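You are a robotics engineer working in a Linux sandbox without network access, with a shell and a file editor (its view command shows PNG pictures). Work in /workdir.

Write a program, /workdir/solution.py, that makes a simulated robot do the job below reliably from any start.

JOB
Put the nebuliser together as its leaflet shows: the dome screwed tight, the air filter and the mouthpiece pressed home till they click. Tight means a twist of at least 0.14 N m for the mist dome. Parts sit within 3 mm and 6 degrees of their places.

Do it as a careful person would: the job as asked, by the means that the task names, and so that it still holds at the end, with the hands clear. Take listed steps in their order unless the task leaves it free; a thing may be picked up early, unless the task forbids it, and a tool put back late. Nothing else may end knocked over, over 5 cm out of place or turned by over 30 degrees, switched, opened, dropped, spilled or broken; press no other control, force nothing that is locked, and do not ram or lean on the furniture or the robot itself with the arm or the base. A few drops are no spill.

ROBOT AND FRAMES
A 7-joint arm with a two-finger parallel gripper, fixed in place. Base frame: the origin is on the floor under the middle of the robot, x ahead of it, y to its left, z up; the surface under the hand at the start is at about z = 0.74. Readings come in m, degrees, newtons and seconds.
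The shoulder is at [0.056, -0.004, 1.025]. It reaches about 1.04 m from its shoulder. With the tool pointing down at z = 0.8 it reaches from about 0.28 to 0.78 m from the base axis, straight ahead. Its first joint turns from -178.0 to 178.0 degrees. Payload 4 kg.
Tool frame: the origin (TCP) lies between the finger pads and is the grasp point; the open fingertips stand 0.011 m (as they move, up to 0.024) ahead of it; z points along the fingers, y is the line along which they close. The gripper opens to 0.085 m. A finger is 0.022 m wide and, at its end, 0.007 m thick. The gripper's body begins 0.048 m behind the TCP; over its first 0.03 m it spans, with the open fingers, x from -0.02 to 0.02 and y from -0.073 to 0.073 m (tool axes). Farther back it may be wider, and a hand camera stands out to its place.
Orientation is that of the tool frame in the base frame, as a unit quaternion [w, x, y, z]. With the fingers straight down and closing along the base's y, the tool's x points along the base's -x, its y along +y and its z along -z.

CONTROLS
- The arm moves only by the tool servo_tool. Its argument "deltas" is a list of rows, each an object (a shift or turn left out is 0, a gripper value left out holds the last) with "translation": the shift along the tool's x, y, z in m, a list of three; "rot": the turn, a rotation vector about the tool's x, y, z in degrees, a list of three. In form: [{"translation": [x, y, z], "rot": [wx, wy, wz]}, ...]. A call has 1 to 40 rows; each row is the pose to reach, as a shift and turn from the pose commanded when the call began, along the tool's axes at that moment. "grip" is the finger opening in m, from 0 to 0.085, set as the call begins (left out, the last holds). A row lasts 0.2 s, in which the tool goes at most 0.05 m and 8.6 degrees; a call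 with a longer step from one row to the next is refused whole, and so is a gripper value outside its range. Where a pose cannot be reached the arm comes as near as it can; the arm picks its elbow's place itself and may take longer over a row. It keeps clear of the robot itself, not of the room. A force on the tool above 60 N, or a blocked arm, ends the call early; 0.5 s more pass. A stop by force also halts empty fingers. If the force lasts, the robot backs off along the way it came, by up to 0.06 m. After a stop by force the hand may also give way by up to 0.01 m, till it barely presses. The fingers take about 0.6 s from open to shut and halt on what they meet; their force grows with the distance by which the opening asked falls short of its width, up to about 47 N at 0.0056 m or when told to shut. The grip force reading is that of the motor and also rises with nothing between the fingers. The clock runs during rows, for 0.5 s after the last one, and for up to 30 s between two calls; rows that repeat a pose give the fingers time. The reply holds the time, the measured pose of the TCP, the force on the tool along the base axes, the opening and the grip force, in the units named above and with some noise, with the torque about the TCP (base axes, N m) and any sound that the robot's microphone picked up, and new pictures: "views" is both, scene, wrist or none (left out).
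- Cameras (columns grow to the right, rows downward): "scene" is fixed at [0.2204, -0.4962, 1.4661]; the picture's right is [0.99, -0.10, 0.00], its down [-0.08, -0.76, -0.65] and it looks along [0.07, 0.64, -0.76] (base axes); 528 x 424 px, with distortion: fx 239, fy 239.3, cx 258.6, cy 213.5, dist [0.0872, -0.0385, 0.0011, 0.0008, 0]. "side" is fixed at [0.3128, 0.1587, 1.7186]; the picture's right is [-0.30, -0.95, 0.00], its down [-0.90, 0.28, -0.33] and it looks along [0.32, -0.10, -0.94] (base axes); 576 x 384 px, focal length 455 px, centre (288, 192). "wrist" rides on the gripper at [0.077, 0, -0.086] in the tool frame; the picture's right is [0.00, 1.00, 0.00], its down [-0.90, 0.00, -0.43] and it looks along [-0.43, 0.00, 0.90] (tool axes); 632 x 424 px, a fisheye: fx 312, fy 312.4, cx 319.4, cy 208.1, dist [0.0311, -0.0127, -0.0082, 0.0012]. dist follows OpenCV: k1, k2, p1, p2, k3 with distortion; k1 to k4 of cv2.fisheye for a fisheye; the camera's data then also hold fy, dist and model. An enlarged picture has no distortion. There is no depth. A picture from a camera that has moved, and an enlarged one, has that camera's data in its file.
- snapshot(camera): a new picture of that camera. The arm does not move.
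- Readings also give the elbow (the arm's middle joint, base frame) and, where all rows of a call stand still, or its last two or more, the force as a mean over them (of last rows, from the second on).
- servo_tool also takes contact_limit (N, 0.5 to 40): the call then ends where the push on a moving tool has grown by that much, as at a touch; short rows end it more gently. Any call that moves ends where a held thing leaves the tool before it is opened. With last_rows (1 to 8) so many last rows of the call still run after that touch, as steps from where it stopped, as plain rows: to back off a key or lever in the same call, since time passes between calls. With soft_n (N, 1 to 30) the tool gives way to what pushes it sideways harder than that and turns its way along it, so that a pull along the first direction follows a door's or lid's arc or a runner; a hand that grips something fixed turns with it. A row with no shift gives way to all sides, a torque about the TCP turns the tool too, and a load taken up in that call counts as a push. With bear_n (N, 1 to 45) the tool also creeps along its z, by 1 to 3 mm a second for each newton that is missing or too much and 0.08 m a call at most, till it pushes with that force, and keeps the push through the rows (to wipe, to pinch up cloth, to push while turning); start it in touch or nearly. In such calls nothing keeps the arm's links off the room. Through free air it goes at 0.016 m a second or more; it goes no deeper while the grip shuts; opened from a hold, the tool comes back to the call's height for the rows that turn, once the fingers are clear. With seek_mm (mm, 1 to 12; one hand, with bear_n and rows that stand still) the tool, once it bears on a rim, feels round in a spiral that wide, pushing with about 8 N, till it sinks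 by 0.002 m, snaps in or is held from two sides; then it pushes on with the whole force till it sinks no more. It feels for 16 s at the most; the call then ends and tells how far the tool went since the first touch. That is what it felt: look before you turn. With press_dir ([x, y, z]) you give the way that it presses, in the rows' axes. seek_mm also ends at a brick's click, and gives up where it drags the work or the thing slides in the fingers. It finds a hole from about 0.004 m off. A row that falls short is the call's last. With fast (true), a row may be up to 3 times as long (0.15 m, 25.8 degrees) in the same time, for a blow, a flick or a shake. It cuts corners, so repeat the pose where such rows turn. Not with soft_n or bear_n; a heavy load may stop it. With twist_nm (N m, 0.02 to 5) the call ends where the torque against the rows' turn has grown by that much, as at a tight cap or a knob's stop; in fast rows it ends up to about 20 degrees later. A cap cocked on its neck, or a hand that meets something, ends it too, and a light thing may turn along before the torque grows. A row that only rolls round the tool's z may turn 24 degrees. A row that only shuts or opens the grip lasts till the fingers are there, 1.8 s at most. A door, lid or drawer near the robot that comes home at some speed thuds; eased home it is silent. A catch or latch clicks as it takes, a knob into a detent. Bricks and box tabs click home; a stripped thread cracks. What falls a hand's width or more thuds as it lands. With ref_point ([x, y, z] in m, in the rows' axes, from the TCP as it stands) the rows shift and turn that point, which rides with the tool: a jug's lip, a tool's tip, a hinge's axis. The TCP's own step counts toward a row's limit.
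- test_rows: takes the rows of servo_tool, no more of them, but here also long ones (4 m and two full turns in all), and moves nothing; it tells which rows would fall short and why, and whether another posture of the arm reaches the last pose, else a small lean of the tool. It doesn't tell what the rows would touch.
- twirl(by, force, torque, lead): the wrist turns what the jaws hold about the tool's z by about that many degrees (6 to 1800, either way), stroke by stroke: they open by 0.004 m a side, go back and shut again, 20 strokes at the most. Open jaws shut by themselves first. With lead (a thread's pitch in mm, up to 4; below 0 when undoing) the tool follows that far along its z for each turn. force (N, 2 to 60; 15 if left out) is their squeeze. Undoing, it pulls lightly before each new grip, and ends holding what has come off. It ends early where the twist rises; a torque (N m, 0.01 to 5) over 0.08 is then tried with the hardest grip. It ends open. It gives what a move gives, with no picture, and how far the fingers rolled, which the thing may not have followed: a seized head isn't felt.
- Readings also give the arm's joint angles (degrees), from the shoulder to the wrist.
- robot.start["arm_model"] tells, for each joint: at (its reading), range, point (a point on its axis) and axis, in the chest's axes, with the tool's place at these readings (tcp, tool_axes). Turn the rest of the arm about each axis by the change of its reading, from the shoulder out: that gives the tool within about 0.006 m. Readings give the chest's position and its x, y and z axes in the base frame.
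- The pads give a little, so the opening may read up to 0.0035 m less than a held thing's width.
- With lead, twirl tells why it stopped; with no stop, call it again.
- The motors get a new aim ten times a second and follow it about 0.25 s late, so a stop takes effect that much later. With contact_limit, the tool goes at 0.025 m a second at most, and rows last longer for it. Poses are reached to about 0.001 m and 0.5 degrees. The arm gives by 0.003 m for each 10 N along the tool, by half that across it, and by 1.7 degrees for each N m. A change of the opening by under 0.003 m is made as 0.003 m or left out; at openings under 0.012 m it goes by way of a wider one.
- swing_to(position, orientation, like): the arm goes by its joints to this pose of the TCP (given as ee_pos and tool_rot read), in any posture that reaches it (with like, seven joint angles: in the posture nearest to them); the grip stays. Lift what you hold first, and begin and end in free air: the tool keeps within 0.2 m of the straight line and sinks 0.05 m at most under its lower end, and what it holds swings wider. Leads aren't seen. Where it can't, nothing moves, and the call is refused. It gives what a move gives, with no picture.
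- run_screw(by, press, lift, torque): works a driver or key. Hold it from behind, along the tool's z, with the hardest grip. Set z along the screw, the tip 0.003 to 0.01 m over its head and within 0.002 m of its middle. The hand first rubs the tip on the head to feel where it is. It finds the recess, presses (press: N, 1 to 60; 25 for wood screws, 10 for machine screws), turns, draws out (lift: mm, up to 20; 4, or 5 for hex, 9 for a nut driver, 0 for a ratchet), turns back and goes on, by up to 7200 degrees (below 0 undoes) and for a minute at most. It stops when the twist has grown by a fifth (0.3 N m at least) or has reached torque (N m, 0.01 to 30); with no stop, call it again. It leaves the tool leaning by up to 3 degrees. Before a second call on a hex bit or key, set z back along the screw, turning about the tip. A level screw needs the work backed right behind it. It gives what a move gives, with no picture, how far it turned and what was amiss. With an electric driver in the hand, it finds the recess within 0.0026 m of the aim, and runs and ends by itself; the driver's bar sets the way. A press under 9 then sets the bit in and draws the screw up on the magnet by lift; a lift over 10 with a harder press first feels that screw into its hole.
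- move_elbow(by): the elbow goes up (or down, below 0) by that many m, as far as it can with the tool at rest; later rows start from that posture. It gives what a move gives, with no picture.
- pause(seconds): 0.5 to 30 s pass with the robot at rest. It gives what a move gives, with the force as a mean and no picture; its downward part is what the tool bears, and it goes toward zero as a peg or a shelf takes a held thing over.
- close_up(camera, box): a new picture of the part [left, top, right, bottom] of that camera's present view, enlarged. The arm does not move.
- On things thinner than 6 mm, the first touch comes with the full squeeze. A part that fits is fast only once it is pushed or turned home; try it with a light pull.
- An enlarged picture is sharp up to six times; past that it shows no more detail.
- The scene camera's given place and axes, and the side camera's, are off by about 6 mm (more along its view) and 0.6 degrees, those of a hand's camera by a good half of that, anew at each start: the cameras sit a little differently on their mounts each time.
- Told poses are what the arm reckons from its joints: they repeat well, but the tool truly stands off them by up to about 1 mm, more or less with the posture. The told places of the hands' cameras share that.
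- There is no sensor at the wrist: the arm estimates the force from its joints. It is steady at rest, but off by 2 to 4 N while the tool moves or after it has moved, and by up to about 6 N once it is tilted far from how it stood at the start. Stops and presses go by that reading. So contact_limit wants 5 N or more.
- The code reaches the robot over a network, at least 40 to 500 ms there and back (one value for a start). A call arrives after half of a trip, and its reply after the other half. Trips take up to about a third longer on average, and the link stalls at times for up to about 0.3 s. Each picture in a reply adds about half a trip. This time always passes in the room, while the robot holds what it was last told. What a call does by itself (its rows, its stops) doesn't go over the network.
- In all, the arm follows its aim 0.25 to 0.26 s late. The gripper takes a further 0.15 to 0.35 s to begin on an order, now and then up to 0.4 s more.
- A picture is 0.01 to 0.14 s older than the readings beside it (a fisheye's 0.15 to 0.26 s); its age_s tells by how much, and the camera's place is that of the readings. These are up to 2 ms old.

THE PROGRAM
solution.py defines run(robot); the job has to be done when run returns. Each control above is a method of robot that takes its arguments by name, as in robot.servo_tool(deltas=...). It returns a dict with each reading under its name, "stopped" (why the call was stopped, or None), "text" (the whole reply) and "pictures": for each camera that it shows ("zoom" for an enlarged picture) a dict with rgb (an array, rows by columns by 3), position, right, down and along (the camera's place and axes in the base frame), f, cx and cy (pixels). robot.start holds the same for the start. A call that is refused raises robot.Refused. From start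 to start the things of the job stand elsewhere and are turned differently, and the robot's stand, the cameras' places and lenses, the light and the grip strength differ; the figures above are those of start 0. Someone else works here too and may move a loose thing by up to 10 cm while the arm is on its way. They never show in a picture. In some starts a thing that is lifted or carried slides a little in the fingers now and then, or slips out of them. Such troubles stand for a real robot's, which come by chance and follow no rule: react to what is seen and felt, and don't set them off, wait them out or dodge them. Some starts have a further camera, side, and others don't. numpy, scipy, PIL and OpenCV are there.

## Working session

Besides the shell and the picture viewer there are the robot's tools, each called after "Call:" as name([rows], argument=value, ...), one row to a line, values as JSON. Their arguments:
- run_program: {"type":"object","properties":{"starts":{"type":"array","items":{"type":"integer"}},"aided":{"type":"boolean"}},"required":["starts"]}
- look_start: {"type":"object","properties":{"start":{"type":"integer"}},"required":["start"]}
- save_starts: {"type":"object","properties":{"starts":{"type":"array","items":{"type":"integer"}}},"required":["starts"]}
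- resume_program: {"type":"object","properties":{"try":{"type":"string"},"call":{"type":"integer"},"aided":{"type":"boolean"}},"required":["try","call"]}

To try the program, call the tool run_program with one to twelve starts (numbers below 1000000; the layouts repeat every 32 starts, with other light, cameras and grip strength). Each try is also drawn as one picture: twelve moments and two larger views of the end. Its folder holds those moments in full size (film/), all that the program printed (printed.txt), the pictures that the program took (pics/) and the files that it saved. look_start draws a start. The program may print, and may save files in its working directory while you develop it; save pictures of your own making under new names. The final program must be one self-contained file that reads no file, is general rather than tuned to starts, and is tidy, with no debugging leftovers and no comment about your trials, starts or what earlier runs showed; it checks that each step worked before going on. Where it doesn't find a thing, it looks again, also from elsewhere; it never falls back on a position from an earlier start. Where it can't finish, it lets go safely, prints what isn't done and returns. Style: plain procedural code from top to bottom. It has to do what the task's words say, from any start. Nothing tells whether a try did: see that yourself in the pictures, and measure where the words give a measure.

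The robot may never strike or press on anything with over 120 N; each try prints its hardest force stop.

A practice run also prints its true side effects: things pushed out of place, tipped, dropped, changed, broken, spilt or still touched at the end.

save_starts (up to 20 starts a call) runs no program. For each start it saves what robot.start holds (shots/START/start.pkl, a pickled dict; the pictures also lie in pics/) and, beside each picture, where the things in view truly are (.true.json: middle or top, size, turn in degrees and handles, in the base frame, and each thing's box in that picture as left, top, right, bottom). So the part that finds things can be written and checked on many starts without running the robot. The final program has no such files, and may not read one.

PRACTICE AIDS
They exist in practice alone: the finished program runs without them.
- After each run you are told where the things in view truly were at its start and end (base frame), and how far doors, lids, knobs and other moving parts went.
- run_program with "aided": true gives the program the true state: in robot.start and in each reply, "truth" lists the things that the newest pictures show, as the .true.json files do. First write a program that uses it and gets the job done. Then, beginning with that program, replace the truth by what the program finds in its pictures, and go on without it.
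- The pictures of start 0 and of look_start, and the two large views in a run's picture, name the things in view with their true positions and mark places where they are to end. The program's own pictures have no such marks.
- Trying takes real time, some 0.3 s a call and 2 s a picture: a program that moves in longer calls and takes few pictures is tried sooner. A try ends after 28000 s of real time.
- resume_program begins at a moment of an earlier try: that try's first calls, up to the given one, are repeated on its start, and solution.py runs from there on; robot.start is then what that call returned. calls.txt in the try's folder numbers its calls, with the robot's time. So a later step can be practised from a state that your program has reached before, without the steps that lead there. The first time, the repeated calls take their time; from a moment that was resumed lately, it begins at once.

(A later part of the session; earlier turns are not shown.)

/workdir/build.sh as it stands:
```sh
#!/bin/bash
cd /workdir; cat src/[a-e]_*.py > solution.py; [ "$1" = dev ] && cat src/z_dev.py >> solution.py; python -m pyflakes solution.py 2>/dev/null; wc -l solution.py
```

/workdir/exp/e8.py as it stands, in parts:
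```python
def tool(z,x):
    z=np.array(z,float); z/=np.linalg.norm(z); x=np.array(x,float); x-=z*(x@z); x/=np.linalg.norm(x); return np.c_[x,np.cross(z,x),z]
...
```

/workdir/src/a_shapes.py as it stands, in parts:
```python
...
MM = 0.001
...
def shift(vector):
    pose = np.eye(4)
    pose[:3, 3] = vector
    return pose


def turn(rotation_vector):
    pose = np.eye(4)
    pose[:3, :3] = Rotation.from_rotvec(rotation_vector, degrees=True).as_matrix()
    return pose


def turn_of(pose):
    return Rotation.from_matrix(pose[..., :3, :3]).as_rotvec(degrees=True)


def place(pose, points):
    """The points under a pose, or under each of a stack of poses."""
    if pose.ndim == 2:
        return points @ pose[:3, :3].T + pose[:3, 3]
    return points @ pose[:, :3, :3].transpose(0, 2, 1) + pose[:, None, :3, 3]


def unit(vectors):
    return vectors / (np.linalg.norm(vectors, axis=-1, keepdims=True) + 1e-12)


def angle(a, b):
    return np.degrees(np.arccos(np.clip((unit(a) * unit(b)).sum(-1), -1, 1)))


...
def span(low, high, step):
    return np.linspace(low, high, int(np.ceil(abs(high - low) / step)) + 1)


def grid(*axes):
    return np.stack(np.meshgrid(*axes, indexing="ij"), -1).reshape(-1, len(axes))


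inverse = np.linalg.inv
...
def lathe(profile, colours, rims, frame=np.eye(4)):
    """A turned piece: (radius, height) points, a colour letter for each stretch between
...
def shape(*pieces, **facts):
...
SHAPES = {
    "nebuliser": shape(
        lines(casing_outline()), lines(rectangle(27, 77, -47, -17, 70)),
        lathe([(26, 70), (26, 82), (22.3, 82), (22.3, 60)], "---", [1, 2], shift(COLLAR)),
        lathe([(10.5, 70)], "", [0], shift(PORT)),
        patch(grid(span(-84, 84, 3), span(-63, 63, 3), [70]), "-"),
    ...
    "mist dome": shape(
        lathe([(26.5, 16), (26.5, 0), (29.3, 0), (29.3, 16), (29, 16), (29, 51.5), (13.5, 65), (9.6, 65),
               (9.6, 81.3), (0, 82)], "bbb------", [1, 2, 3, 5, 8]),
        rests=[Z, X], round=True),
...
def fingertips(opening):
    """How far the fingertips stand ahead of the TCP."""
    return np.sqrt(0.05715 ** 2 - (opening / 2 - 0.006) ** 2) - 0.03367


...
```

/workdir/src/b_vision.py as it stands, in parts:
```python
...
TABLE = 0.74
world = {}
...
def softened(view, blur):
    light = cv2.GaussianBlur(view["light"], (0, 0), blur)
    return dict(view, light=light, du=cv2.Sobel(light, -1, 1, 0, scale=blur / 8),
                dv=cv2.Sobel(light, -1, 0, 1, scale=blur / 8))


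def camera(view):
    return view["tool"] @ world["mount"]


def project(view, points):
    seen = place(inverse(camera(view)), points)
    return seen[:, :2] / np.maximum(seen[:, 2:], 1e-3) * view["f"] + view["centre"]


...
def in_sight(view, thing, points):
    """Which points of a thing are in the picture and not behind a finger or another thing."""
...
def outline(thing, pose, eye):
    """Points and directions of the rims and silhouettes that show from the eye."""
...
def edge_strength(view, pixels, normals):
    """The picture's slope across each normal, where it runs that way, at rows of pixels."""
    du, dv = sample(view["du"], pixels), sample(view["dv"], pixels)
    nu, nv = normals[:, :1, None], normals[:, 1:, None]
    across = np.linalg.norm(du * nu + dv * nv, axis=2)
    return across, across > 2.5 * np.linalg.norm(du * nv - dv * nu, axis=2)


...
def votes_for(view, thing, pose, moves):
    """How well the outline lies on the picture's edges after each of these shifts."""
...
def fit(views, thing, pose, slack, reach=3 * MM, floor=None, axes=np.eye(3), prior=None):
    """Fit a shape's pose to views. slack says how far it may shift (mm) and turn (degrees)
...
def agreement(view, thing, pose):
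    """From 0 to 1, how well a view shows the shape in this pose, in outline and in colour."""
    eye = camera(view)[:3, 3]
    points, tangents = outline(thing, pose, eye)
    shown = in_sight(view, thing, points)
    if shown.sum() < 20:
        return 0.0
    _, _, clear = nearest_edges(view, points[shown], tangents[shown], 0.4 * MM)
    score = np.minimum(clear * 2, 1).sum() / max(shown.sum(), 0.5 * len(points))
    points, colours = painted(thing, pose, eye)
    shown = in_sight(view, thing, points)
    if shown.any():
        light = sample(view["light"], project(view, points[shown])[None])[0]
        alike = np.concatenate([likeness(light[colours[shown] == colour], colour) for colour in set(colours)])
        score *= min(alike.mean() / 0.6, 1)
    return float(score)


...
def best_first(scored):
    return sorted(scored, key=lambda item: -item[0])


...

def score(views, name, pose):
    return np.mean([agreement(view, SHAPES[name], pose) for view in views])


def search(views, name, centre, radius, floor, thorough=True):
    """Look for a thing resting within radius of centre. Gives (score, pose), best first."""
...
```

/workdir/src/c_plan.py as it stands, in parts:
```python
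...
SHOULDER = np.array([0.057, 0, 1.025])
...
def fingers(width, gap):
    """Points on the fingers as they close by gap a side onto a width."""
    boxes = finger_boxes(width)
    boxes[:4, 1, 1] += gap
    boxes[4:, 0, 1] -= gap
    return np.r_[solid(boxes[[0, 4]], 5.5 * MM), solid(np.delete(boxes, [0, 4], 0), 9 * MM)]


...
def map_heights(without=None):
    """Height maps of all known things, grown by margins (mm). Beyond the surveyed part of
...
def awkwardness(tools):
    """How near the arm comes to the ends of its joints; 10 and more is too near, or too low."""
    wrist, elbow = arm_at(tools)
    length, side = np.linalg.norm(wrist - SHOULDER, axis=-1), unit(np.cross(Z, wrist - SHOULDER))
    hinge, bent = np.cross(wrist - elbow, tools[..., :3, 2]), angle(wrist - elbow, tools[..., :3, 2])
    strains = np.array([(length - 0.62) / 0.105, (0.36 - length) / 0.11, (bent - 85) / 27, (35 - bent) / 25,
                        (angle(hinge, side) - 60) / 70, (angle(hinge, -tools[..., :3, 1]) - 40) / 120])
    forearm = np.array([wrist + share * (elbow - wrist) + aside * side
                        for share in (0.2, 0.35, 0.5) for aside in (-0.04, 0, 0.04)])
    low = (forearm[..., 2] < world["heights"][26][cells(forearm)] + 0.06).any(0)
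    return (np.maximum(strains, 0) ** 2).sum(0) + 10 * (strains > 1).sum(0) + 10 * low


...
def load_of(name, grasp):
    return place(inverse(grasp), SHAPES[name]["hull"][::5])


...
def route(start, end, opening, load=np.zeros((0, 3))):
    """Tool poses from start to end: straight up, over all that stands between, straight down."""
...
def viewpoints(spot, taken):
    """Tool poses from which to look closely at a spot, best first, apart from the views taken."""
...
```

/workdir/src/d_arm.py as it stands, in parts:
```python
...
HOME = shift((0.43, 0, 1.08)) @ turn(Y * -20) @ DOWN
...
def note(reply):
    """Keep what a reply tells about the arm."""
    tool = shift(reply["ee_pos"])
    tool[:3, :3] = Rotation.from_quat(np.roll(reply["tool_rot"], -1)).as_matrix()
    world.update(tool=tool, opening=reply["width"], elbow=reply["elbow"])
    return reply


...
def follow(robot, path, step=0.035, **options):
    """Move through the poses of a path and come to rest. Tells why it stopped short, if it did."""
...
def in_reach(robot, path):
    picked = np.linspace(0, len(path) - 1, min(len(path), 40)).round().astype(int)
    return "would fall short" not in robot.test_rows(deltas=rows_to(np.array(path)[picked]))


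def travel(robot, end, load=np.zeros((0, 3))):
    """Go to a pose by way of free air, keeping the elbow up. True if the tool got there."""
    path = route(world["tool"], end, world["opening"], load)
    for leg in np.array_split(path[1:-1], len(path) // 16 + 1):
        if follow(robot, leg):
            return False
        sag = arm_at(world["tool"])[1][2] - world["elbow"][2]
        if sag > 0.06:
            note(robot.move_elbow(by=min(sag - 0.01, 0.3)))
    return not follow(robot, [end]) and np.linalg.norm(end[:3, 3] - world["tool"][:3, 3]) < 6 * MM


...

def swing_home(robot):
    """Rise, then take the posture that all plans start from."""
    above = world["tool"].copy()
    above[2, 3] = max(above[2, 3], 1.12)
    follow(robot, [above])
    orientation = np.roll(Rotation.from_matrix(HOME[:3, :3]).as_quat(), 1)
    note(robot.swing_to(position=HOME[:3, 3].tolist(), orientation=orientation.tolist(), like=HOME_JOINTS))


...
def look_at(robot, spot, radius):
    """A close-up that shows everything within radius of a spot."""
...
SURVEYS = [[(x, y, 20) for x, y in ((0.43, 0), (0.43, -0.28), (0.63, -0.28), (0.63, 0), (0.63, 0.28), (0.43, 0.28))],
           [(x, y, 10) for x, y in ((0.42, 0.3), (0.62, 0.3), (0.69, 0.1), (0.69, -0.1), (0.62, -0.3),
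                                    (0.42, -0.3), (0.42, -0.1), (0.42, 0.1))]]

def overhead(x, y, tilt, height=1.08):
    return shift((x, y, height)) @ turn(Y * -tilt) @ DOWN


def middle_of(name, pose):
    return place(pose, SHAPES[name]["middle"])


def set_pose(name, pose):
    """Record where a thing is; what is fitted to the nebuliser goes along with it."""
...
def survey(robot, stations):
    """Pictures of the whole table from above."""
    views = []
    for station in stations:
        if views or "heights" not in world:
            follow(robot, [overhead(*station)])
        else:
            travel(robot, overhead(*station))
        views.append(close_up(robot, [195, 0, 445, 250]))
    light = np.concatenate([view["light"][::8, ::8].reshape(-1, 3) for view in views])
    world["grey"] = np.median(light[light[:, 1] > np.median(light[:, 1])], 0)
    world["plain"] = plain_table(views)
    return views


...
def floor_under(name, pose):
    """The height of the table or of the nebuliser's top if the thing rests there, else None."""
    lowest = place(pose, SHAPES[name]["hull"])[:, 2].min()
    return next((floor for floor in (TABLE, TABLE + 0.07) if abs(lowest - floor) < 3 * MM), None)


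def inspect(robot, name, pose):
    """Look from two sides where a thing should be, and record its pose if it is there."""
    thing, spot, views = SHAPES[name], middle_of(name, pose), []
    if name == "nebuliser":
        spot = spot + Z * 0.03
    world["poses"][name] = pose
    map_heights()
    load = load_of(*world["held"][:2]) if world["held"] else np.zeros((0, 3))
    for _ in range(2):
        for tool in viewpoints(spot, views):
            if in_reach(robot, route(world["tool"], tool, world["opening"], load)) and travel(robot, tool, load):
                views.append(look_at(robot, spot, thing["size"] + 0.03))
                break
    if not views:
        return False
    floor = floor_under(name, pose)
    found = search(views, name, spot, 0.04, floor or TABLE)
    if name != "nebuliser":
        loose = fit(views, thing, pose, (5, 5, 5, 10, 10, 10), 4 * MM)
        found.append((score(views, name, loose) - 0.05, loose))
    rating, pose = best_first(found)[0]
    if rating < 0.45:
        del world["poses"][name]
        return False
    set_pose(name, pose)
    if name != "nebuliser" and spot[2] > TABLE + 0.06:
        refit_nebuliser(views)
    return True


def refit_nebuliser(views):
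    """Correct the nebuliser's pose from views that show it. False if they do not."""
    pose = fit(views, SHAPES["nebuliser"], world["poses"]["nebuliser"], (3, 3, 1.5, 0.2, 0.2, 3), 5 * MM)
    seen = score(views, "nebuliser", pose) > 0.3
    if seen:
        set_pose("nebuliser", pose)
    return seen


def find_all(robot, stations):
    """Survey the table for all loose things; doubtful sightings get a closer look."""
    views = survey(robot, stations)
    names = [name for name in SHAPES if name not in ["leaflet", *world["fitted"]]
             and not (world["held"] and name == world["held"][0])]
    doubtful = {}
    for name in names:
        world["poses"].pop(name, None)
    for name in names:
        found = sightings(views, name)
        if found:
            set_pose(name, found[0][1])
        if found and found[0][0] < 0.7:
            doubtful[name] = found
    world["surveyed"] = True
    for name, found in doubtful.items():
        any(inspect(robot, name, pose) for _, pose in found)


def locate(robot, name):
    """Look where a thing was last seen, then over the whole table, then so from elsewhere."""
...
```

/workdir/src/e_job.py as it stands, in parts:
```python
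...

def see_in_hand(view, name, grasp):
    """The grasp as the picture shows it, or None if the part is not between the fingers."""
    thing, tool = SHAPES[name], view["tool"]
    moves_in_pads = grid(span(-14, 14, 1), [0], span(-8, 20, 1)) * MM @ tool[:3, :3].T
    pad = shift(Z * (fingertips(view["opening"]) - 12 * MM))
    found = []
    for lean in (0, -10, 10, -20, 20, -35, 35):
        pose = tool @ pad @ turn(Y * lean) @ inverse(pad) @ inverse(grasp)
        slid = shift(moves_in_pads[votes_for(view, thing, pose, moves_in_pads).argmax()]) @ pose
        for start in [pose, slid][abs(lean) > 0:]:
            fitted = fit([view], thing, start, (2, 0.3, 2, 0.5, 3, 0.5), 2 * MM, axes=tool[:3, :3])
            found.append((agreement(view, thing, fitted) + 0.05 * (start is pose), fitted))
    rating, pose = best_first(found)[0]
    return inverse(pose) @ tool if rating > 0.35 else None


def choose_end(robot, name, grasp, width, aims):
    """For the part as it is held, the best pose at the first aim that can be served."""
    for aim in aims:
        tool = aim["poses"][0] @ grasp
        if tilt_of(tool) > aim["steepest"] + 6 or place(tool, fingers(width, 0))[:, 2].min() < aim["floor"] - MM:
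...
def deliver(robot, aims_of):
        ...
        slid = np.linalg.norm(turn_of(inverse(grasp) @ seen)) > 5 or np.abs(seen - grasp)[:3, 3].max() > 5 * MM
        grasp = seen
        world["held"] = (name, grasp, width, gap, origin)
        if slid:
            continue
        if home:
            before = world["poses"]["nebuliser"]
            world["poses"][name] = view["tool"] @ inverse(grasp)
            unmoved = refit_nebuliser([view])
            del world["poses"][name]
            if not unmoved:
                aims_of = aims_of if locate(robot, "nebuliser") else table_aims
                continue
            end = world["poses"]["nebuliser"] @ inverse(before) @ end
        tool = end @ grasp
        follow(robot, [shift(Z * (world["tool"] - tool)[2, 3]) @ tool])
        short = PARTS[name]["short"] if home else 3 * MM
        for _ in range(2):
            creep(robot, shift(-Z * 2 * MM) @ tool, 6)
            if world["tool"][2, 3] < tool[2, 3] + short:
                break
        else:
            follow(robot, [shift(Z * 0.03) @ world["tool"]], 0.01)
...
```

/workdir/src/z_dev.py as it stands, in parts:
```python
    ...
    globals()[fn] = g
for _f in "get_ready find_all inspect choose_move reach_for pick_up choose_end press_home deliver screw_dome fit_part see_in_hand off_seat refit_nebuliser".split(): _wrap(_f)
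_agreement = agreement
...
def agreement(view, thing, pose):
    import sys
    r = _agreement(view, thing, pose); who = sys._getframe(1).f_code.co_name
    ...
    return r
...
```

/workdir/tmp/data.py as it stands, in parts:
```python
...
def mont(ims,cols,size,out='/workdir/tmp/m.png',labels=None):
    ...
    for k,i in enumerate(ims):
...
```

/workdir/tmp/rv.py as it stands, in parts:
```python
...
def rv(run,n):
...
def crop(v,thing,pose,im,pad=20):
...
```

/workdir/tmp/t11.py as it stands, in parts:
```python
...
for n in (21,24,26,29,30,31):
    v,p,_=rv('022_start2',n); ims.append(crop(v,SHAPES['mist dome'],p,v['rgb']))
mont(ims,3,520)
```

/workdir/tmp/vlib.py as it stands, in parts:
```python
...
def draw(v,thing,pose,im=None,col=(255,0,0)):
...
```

View /workdir/tmp/m.png

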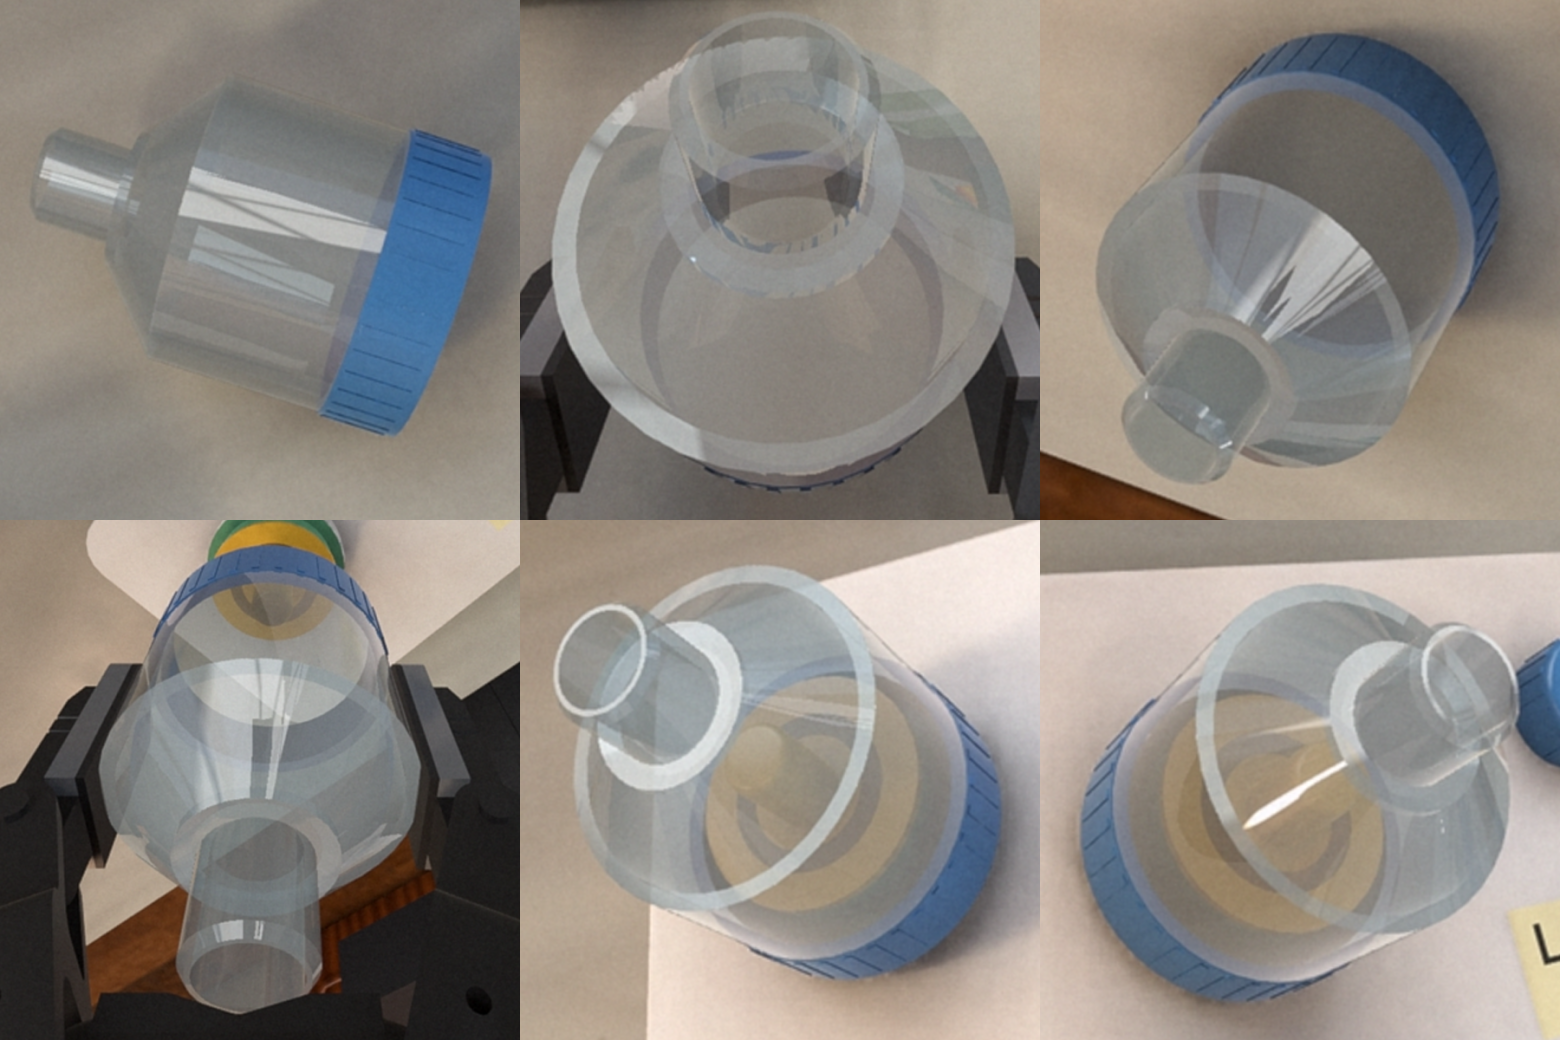

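```bash
cd /workdir/tmp; cat > t12.py <<'E'
from rv import *
import sys
def dome(p):
    return shape(lathe([(26.5, 16), (26.5, 0), (p['rr'], 0), (p['rr'], p['zr']), (p['rb'], p['zr']), (p['rb'], p['zb']), (p['ri'], p['zb']),(p['rs'], p['zs']), (p['rt'], p['zs']),
               (p['rt'], p['zt']), (p['rc'], p['zc']),(0, p['zc'])], "bbb--------", [1, 2, 3, 5, 6,7,8,10]),rests=[Z, X], round=True)
p=dict(rr=29.3,zr=16,rb=29,zb=51.5,ri=26.3,rs=13.5,zs=65,rt=9.6,zt=80,rc=8.6,zc=82)
groups=[(21,22),(23,),(25,),(26,27),(28,),(29,),(30,31)]
D=[]
for g in groups:
    vs=[]
    for n in g:
        v,pose,_=rv('022_start2',n); vs.append(v)
    D.append([vs,pose])
world['poses']={}
def ev(th,refit):
    t=0
    for d in D:
        if refit: d[1]=fit(d[0],th,d[1],(5,5,5,5,5,5),1.5*MM)
        for v in d[0]:
            pts,tg=outline(th,d[1],camera(v)[:3,3]); sh=in_sight(v,th,pts); pts,tg=pts[sh],tg[sh]
            px=project(v,pts); nr=unit(project(v,pts+1e-4*tg)-px)[:,::-1]*(1,-1)
            sl,al=edge_strength(v,px[:,None],nr); t+=(al*sl/(sl+.02)).mean()
    return t
for it in range(5):
    print(it,ev(dome(p),True),{k:round(x,1) for k,x in p.items()},flush=True)
    for k in p:
        c=[(ev(dome({**p,k:p[k]+e}),False),e) for e in (-.9,-.6,-.3,-.15,0,.15,.3,.6,.9)]; p[k]+=max(c)[1]
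th=dome(p); ims=[]
for vs,pose in D:
    for v in vs: ims.append(crop(v,th,pose,draw(v,th,pose))); print(round(agreement(v,th,pose),2),end=' ')
    print(pose[:3,3]*1000,pose[:3,2])
mont(ims,4,400)
E
OMP_NUM_THREADS=1 python t12.py
```

```text
0 5.240549801964363 {'rr': 29.3, 'zr': 16, 'rb': 29, 'zb': 51.5, 'ri': 26.3, 'rs': 13.5, 'zs': 65, 'rt': 9.6, 'zt': 80, 'rc': 8.6, 'zc': 82}
1 5.339855947261748 {'rr': 29.4, 'zr': 16, 'rb': 29, 'zb': 51.5, 'ri': 26.2, 'rs': 13.5, 'zs': 65.2, 'rt': 9.6, 'zt': 80.6, 'rc': 8.3, 'zc': 82.2}
2 5.362809275429045 {'rr': 29.4, 'zr': 15.8, 'rb': 29, 'zb': 51.5, 'ri': 26.2, 'rs': 13.5, 'zs': 65.2, 'rt': 9.6, 'zt': 80.9, 'rc': 8.1, 'zc': 82.2}
3 5.373847812790523 {'rr': 29.4, 'zr': 16.0, 'rb': 29, 'zb': 51.5, 'ri': 26.2, 'rs': 13.5, 'zs': 65.0, 'rt': 9.6, 'zt': 80.9, 'rc': 7.5, 'zc': 82.2}
4 5.381787277687805 {'rr': 29.4, 'zr': 15.8, 'rb': 29, 'zb': 51.5, 'ri': 26.2, 'rs': 13.5, 'zs': 65.0, 'rt': 9.6, 'zt': 81.0, 'rc': 7.4, 'zc': 82.2}
0.48 0.79 [ 611.35 -323.9   768.1 ] [ 0.67  0.74 -0.01]
0.77 [ 611.26 -324.58  768.51] [ 0.67  0.74 -0.01]
0.58 [477.83  99.52 762.94] [ 0.03 -0.    1.  ]
0.71 0.81 [480.4  107.71 741.06] [ 0. -0.  1.]
0.76 [480.97 107.34 741.22] [ 0.01 -0.01  1.  ]
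0.76 [538.6  -56.23 880.31] [ 0.   -0.01  1.  ]
0.94 0.22 [539.54 -56.01 819.35] [-0.01 -0.    1.  ]
```

View /workdir/tmp/m.png

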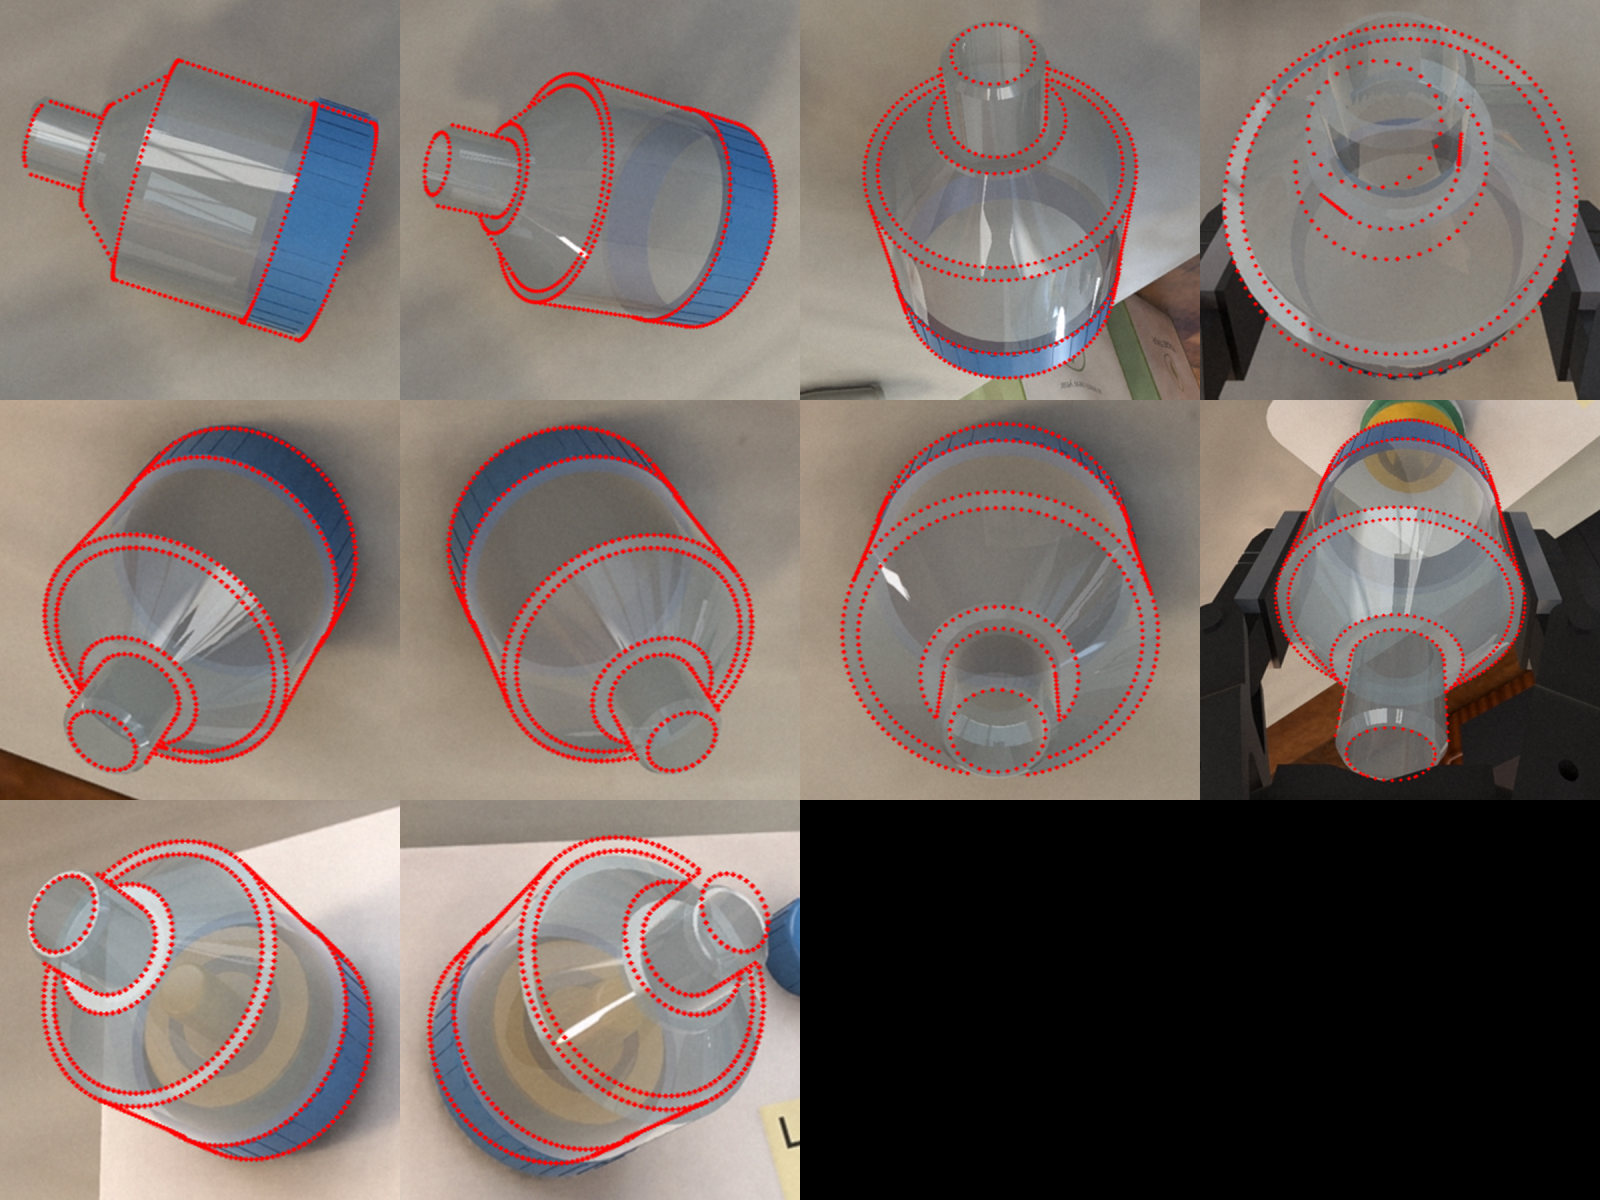

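```bash
cd /workdir; python - <<'E'
import re
def sub(f,a,b,n=1):
    s=open(f).read(); assert a in s,(f,a); open(f,'w').write(s.replace(a,b,n))
sub('src/a_shapes.py','''        lathe([(26.5, 16), (26.5, 0), (29.3, 0), (29.3, 16), (29, 16), (29, 51.5), (13.5, 65), (9.6, 65),
               (9.6, 81.3), (0, 82)], "bbb------", [1, 2, 3, 5, 8]),''','''        lathe([(26.2, 16), (26.2, 0), (29.4, 0), (29.4, 16), (29, 16), (29, 51.5), (26.2, 51.5), (13.5, 65),
               (9.6, 65), (9.6, 80.5), (8.4, 82), (0, 82)], "bbb--------", [1, 2, 3, 5, 6, 7, 8, 10]),''')
sub('src/b_vision.py','''def score(views, name, pose):
    return np.mean([agreement(view, SHAPES[name], pose) for view in views])
''','''def aligned_on(view, thing, pose):
    """The view, shifted by the little that the arm may be off, to show a thing at this pose."""
    seen = fit([view], thing, pose, (0.4, 0.4, 0.4, 1e-4, 1e-4, 1e-4), 2.5 * MM)
    return dict(view, tool=pose @ inverse(seen) @ view["tool"])


def score(views, name, pose):
    thing = SHAPES[name]
    return np.mean([agreement(aligned_on(view, thing, pose) if len(views) > 1 else view, thing, pose)
                    for view in views])
''')
E
cd tmp; cat > t13.py <<'E'
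from rv import *
th=SHAPES['mist dome']; ims=[]
for n in (24,25,29):
    v,p,prior=rv('022_start2',n)
    if n==25: prior=pr24
    else: pr24=prior if n==24 else pr24
    world['poses'].pop('mist dome',None)
    g=see_in_hand(v,'mist dome',prior); pose=v['tool']@inverse(g)
    print(n,agreement(v,th,v['tool']@inverse(prior)),agreement(v,th,pose),(place(inverse(g),th['middle'])-place(inverse(prior),th['middle']))*1000,turn_of(inverse(g)@prior))
    ims.append(draw(v,th,pose))
vs=[rv('022_start2',n)[0] for n in (30,31)]; _,p,_=rv('022_start2',31); 
print(score(vs,'mist dome',p)); nb=world['poses']['nebuliser']; N=SHAPES['nebuliser']
world['poses']['mist dome']=p
for v in vs:
    q=fit([v],N,nb,(3,3,1.5,.2,.2,3),5*MM); print(((q-nb)[:3,3]*1000),agreement(v,N,q))
al=[aligned_on(v,N,nb) for v in vs]
for a,v in zip(al,vs): print((a['tool']-v['tool'])[:3,3]*1000)
q=fit(al,th,p,(5,5,5,10,10,10),4*MM); print((inverse(nb)@q)[:3,3]*1000,q[:3,2],[agreement(v,th,q) for v in al],score(al,'mist dome',q))
ims+=[draw(v,th,q,draw(v,N,nb)) for v in al]
mont(ims,3,520)
E
OMP_NUM_THREADS=1 python t13.py
```

```text
24 0.05060378178532955 0.5655316116720249 [-0.64  0.14  2.67] [-0.06 12.2  -0.06]
25 0.023701358970955207 0.590398406804108 [-0.09  0.38  2.2 ] [ 0.02 34.31  0.01]
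29 0.4966141339492834 0.7612517660991223 [ 1.23  0.   -0.57] [ 0.14 -0.52  0.  ]
0.8941858476320488
[ 1.44 -0.67  1.36] 0.5509325681492109
[-2.38 -1.64 -0.6 ] 0.9861751152073732
[-1.48  0.3  -0.91]
[2.13 1.11 0.19]
[-39.85   5.65  77.11] [-0.01  0.    1.  ] [0.9174142519255186, 0.8703204638809503] 0.8954286466337469
```

View /workdir/tmp/m.png

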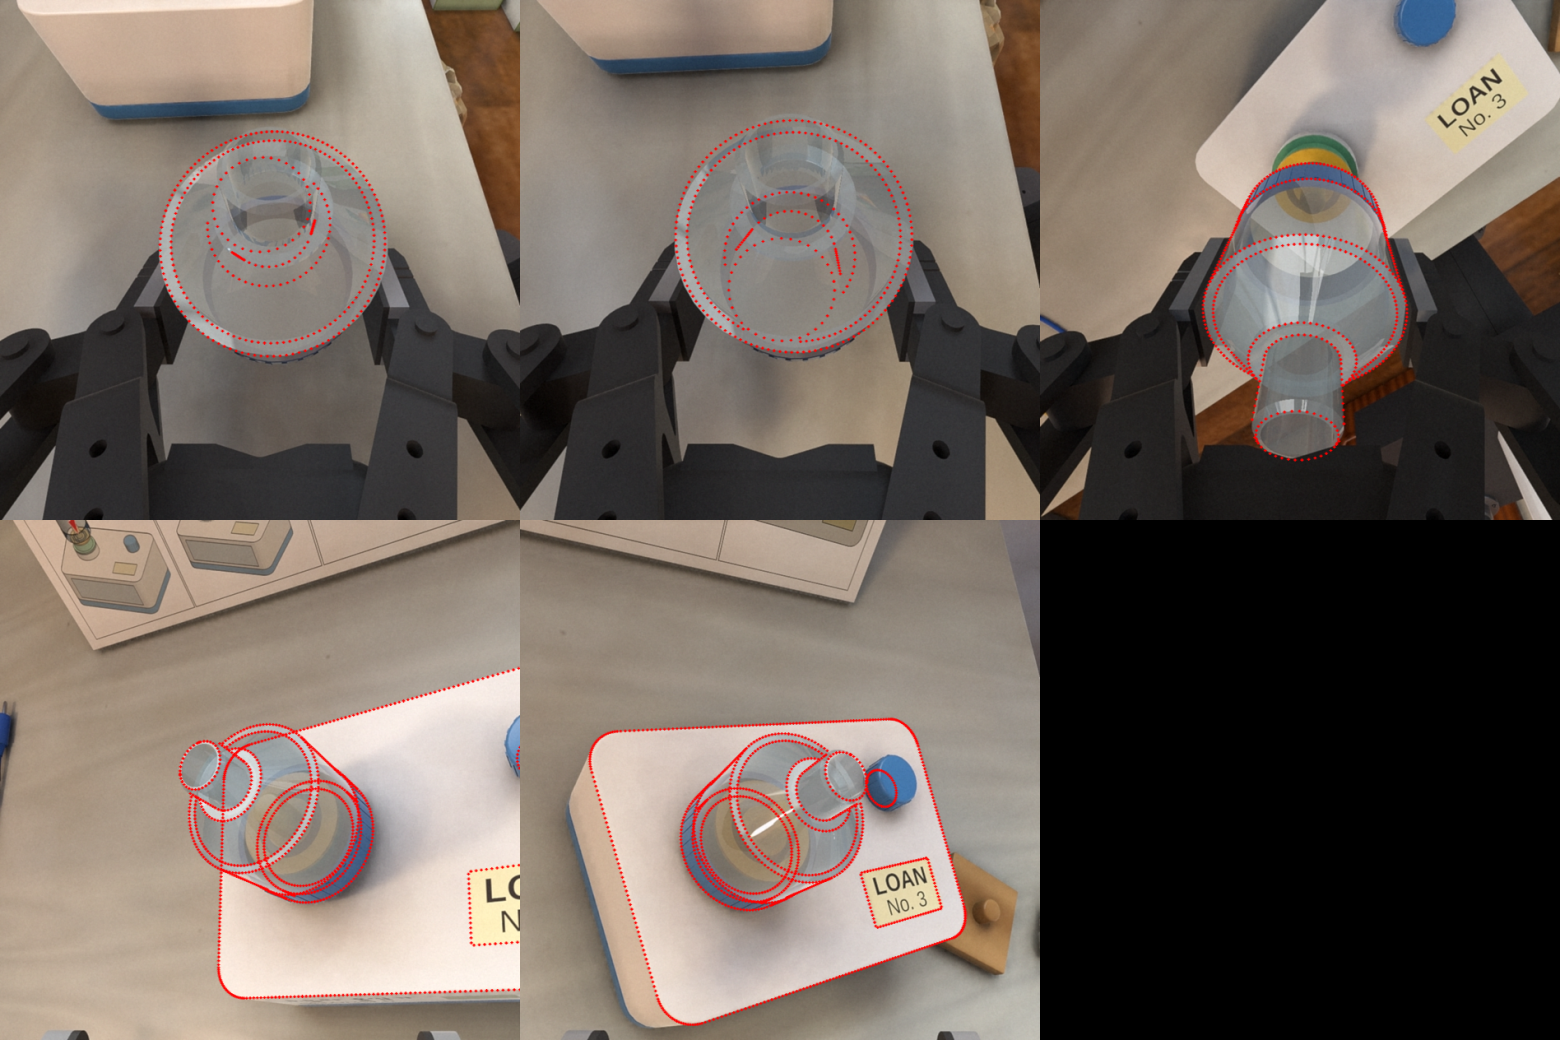

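```bash
cd /workdir/tmp; cat > t14.py <<'E'
from rv import *
th=SHAPES['mist dome']; ims=[]
v,p,prior=rv('022_start2',24); world['poses'].pop('mist dome',None); tool=v['tool']; p0=tool@inverse(prior)
ims.append(draw(v,th,p0)); R=[]
rng=np.random.default_rng(0)
for k in range(150):
    c=shift(middle_of('mist dome',p0)); q=shift(rng.normal(0,2,3)*MM)@c@turn(rng.normal(0,3,3))@inverse(c)@p0
    q=fit([v],th,q,(3,3,3,4,4,4),2*MM); R.append((agreement(v,th,q),q))
for a,q in best_first(R)[:5]:
    g=inverse(q)@tool
    print(a,(place(inverse(g),th['middle'])-place(inverse(prior),th['middle']))*1000,(inverse(g)[:3,2]),inverse(prior)[:3,2])
ims+=[draw(v,th,q) for a,q in best_first(R)[:2]]
print(place(inverse(camera(v)),place(p0,np.array([[0,0,.082],[0,0,0]]))))
mont(ims,3,520)
E
OMP_NUM_THREADS=1 python t14.py
```

```text
0.8357280437048674 [-0.93  0.39  1.56] [ 0.79  0.02 -0.61] [ 0.82 -0.   -0.57]
0.8114574487684819 [-1.05  0.37  1.61] [ 0.79  0.04 -0.61] [ 0.82 -0.   -0.57]
0.807975802175996 [-1.09  0.4   1.6 ] [ 0.79  0.03 -0.61] [ 0.82 -0.   -0.57]
0.8051803955331363 [-1.11  0.4   1.64] [ 0.79  0.01 -0.62] [ 0.82 -0.   -0.57]
0.8016620964011623 [-1.03  0.42  1.61] [ 0.79  0.01 -0.62] [ 0.82 -0.   -0.57]
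[[-0.01 -0.01  0.06]
 [-0.01  0.04  0.13]]
```

View /workdir/tmp/m.png

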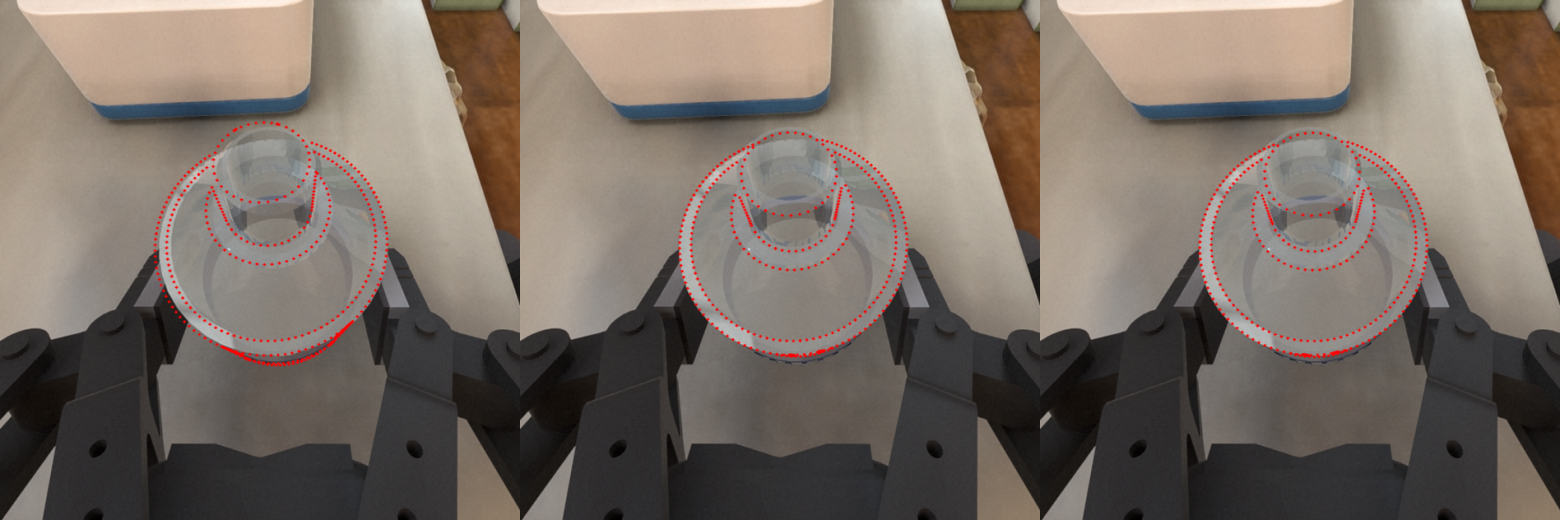

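```bash
cd /workdir; cat > tmp/sub.py <<'E'
def sub(f,a,b,n=1):
    f='/workdir/src/'+f; s=open(f).read(); assert a in s,(f,a); open(f,'w').write(s.replace(a,b,n))
def redef(f,name,new):
    import re
    f='/workdir/src/'+f; s=open(f).read(); m=re.search(r'^def '+name+r'\(.*?(?=^\S|\Z)(?<=\n)',s[0:],re.S|re.M)
    i=s.index('\ndef '+name+'(')+1; j=i+4
    m=re.search(r'\n\n\n\S',s[j:]); j=j+m.start()+1 if m else len(s)
    open(f,'w').write(s[:i]+new.strip('\n')+'\n'+s[j:])
E
cd tmp; python - <<'E'
from sub import *
sub('b_vision.py','''        score *= min(alike.mean() / 0.6, 1)''','''        score *= min((alike.sum() + 3) / (len(alike) + 3) / 0.6, 1)''')
redef('e_job.py','see_in_hand','''
def see_in_hand(view, name, grasp):
    """The grasp as the picture shows it, or None if the part is not between the fingers."""
    thing, tool, soft = SHAPES[name], view["tool"], softened(view, 1.5)
    slides = grid(span(-14, 14, 0.7), [0], span(-10, 20, 0.7))
    pad = shift(Z * (fingertips(view["opening"]) - 12 * MM))
    starts = []
    for lean in range(-45, 46, 3):
        pose = tool @ pad @ turn(Y * lean) @ inverse(pad) @ inverse(grasp)
        doubt = 0.003 * np.linalg.norm(slides, axis=1) + 0.002 * abs(lean)
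        votes = votes_for(soft, thing, pose, slides * MM @ tool[:3, :3].T) - doubt
        best = votes.argmax()
        starts.append((votes[best], doubt[best], shift(tool[:3, :3] @ slides[best] * MM) @ pose))
    found = []
    for _, doubt, pose in [(0, 0, tool @ inverse(grasp))] + best_first(starts)[:8]:
        pose = fit([view], thing, pose, (2, 0.3, 2, 0.7, 3, 0.7), 1.5 * MM, axes=tool[:3, :3])
        found.append((agreement(view, thing, pose) - doubt, pose))
    rating, pose = best_first(found)[0]
    return inverse(pose) @ tool if rating > 0.3 else None
''')
E
cat > t15.py <<'E'
from rv import *
for n,name in ((6,'air filter'),(12,'medicine cup'),(18,'mist baffle'),(24,'mist dome'),(29,'mist dome')):
    th=SHAPES[name]; v,p,prior=rv('022_start2',n); world['poses'].pop(name,None)
    rng=np.random.default_rng(0)
    for k in range(6):
        pad=shift(Z*.008); e=np.eye(4) if k==0 else shift(rng.uniform(-6,6,3)*(1,0,1)*MM)@pad@turn(Y*rng.uniform(-15,15))@inverse(pad)
        t=time.time(); g=see_in_hand(v,name,prior@e); pose=v['tool']@inverse(g)
        print(n,f"{agreement(v,th,pose):.2f}",(place(inverse(g),th['middle'])-place(inverse(prior),th['middle']))*1000,angle(inverse(g)[:3,2],inverse(prior)[:3,2]).round(1),f'{time.time()-t:.1f}s')
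E
OMP_NUM_THREADS=1 python t15.py
```

```text
6 0.79 [-0.09 -0.18  1.56] 0.6 0.5s
6 0.79 [-0.18 -0.16  1.59] 1.5 0.6s
6 0.80 [-0.12 -0.15  1.51] 1.6 0.5s
6 0.80 [ 0.09 -0.12  1.14] 2.3 0.6s
6 0.82 [-0.27 -0.15  1.68] 2.0 0.6s
6 0.79 [-0.29 -0.2   1.88] 0.3 0.5s
12 0.83 [-0.72 -0.21  1.49] 0.1 1.3s
12 0.83 [-0.59 -0.19  1.38] 0.2 1.4s
12 0.83 [-0.74 -0.21  1.5 ] 0.1 1.3s
12 0.83 [-0.74 -0.21  1.52] 0.1 1.3s
12 0.83 [-0.64 -0.2   1.43] 0.1 1.3s
12 0.83 [-0.64 -0.2   1.42] 0.1 1.3s
18 0.86 [-0.49 -0.08  0.26] 0.6 1.3s
18 0.87 [-0.86 -0.13  1.16] 2.3 1.3s
18 0.87 [-0.66 -0.11  0.5 ] 0.2 1.3s
18 0.87 [-0.69 -0.11  0.78] 1.8 1.3s
18 0.86 [-0.66 -0.1   0.66] 1.3 1.4s
18 0.87 [-0.8  -0.12  0.88] 1.3 1.5s
24 0.78 [-1.15  0.37  1.59] 2.9 1.9s
24 0.79 [-1.14  0.36  1.69] 3.0 1.9s
24 0.78 [-1.16  0.35  1.7 ] 3.0 1.6s
24 0.78 [-1.14  0.37  1.58] 2.8 1.5s
24 0.80 [-1.15  0.37  1.59] 2.8 1.5s
24 0.78 [-1.19  0.36  1.7 ] 3.0 1.6s
29 0.76 [ 1.23 -0.   -0.57] 0.5 1.5s
29 0.76 [ 1.25  0.   -0.58] 0.5 1.5s
29 0.76 [ 1.24 -0.   -0.58] 0.6 1.5s
29 0.77 [ 1.24  0.   -0.57] 0.5 1.5s
29 0.77 [ 1.25  0.   -0.58] 0.5 1.4s
29 0.76 [ 1.25  0.   -0.58] 0.5 1.9s
```

```bash
cd /workdir/tmp; python - <<'E'
from sub import *
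sub('d_arm.py','elbow=reply["elbow"])','elbow=reply["elbow"], joints=reply["joint angles"])')
sub('d_arm.py','''    path = route(world["tool"], end, world["opening"], load)
    for leg''','''    if world["joints"][1] < -12 or abs(world["joints"][2]) > 85:
        swing_home(robot)
    path = route(world["tool"], end, world["opening"], load)
    for leg''')
sub('c_plan.py','''                        (angle(hinge, side) - 60) / 70, (angle(hinge, -tools[..., :3, 1]) - 40) / 120])''','''                        (angle(hinge, side) - 60) / 70, (angle(hinge, -tools[..., :3, 1]) - 40) / 120,
                        (28 - angle(elbow - SHOULDER, Z)) / 29])''')
sub('d_arm.py','''           [(x, y, 10) for x, y in ((0.42, 0.3), (0.62, 0.3), (0.69, 0.1), (0.69, -0.1), (0.62, -0.3),
                                    (0.42, -0.3), (0.42, -0.1), (0.42, 0.1))]]''','''           [(x, y, 12) for x, y in ((0.48, 0.13), (0.45, 0.38), (0.62, 0.36), (0.68, 0.13), (0.68, -0.13),
                                    (0.62, -0.36), (0.45, -0.38), (0.48, -0.13))]]''')
sub('d_arm.py','''    views = []
    for station in stations:
        if views or "heights" not in world:
            follow(robot, [overhead(*station)])
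        else:
            travel(robot, overhead(*station))
''','''    swing_home(robot)
    views = []
    for station in stations:
        follow(robot, [overhead(*station)])
''')
redef('d_arm.py','inspect','''
def register(views):
    """Correct the nebuliser's pose from views of it. Gives those that show it where it
    should be, each shifted so that it agrees with the corrected pose."""
    thing, before = SHAPES["nebuliser"], world["poses"]["nebuliser"]
    fits = [(view, fit([view], thing, before, (3, 3, 1.5, 0.2, 0.2, 3), 5 * MM)) for view in views]
    fits = [(view, seen) for view, seen in fits if agreement(view, thing, seen) > 0.3]
    if fits:
        mean = np.mean([seen for _, seen in fits], 0)
        heading = np.degrees(np.arctan2(mean[1, 0], mean[0, 0]))
        set_pose("nebuliser", shift((*mean[:2, 3], TABLE)) @ turn(Z * heading))
    return [dict(view, tool=world["poses"]["nebuliser"] @ inverse(seen) @ view["tool"]) for view, seen in fits]


def inspect(robot, name, pose):
    """Look from two sides where a thing should be, and record its pose if it is there."""
    thing, spot, views = SHAPES[name], middle_of(name, pose), []
    if name == "nebuliser":
        spot = spot + Z * 0.03
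    map_heights()
    load = load_of(*world["held"][:2]) if world["held"] else np.zeros((0, 3))
    for _ in range(2):
        for tool in viewpoints(spot, views):
            if in_reach(robot, route(world["tool"], tool, world["opening"], load)) and travel(robot, tool, load):
                views.append(look_at(robot, spot, thing["size"] + 0.03))
                break
    if name != "nebuliser" and spot[2] > TABLE + 0.06:
        views = register(views)
    if not views:
        return False
    found = search(views, name, spot, 0.04, floor_under(name, pose) or TABLE)
    if name != "nebuliser":
        loose = fit(views, thing, pose, (5, 5, 5, 10, 10, 10), 4 * MM)
        found.append((score(views, name, loose) - 0.05, loose))
    rating, pose = best_first(found)[0]
    if rating > 0.45:
        set_pose(name, pose)
    return rating > 0.45
''')
s=open('/workdir/src/d_arm.py').read()
i=s.index('def refit_nebuliser'); j=s.index('def find_all'); open('/workdir/src/d_arm.py','w').write(s[:i]+s[j:])
sub('d_arm.py','''    for name in names:
        world["poses"].pop(name, None)
''','')
sub('e_job.py','''            unmoved = refit_nebuliser([view])
            del world["poses"][name]
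            if not unmoved:
                aims_of = aims_of if locate(robot, "nebuliser") else table_aims
                continue
            end = world["poses"]["nebuliser"] @ inverse(before) @ end
''','''            registered = register([view])
            del world["poses"][name]
            if not registered:
                aims_of = aims_of if locate(robot, "nebuliser") else table_aims
                continue
            end = view["tool"] @ inverse(registered[0]["tool"]) @ world["poses"]["nebuliser"] @ inverse(before) @ end
''')
sub('e_job.py','''    map_heights()
    travel(robot, HOME)
''','''    swing_home(robot)
''')
sub('z_dev.py',' refit_nebuliser"',' swing_home"')
E
cd ..; ./build.sh dev
```

```text
1432 solution.py
```

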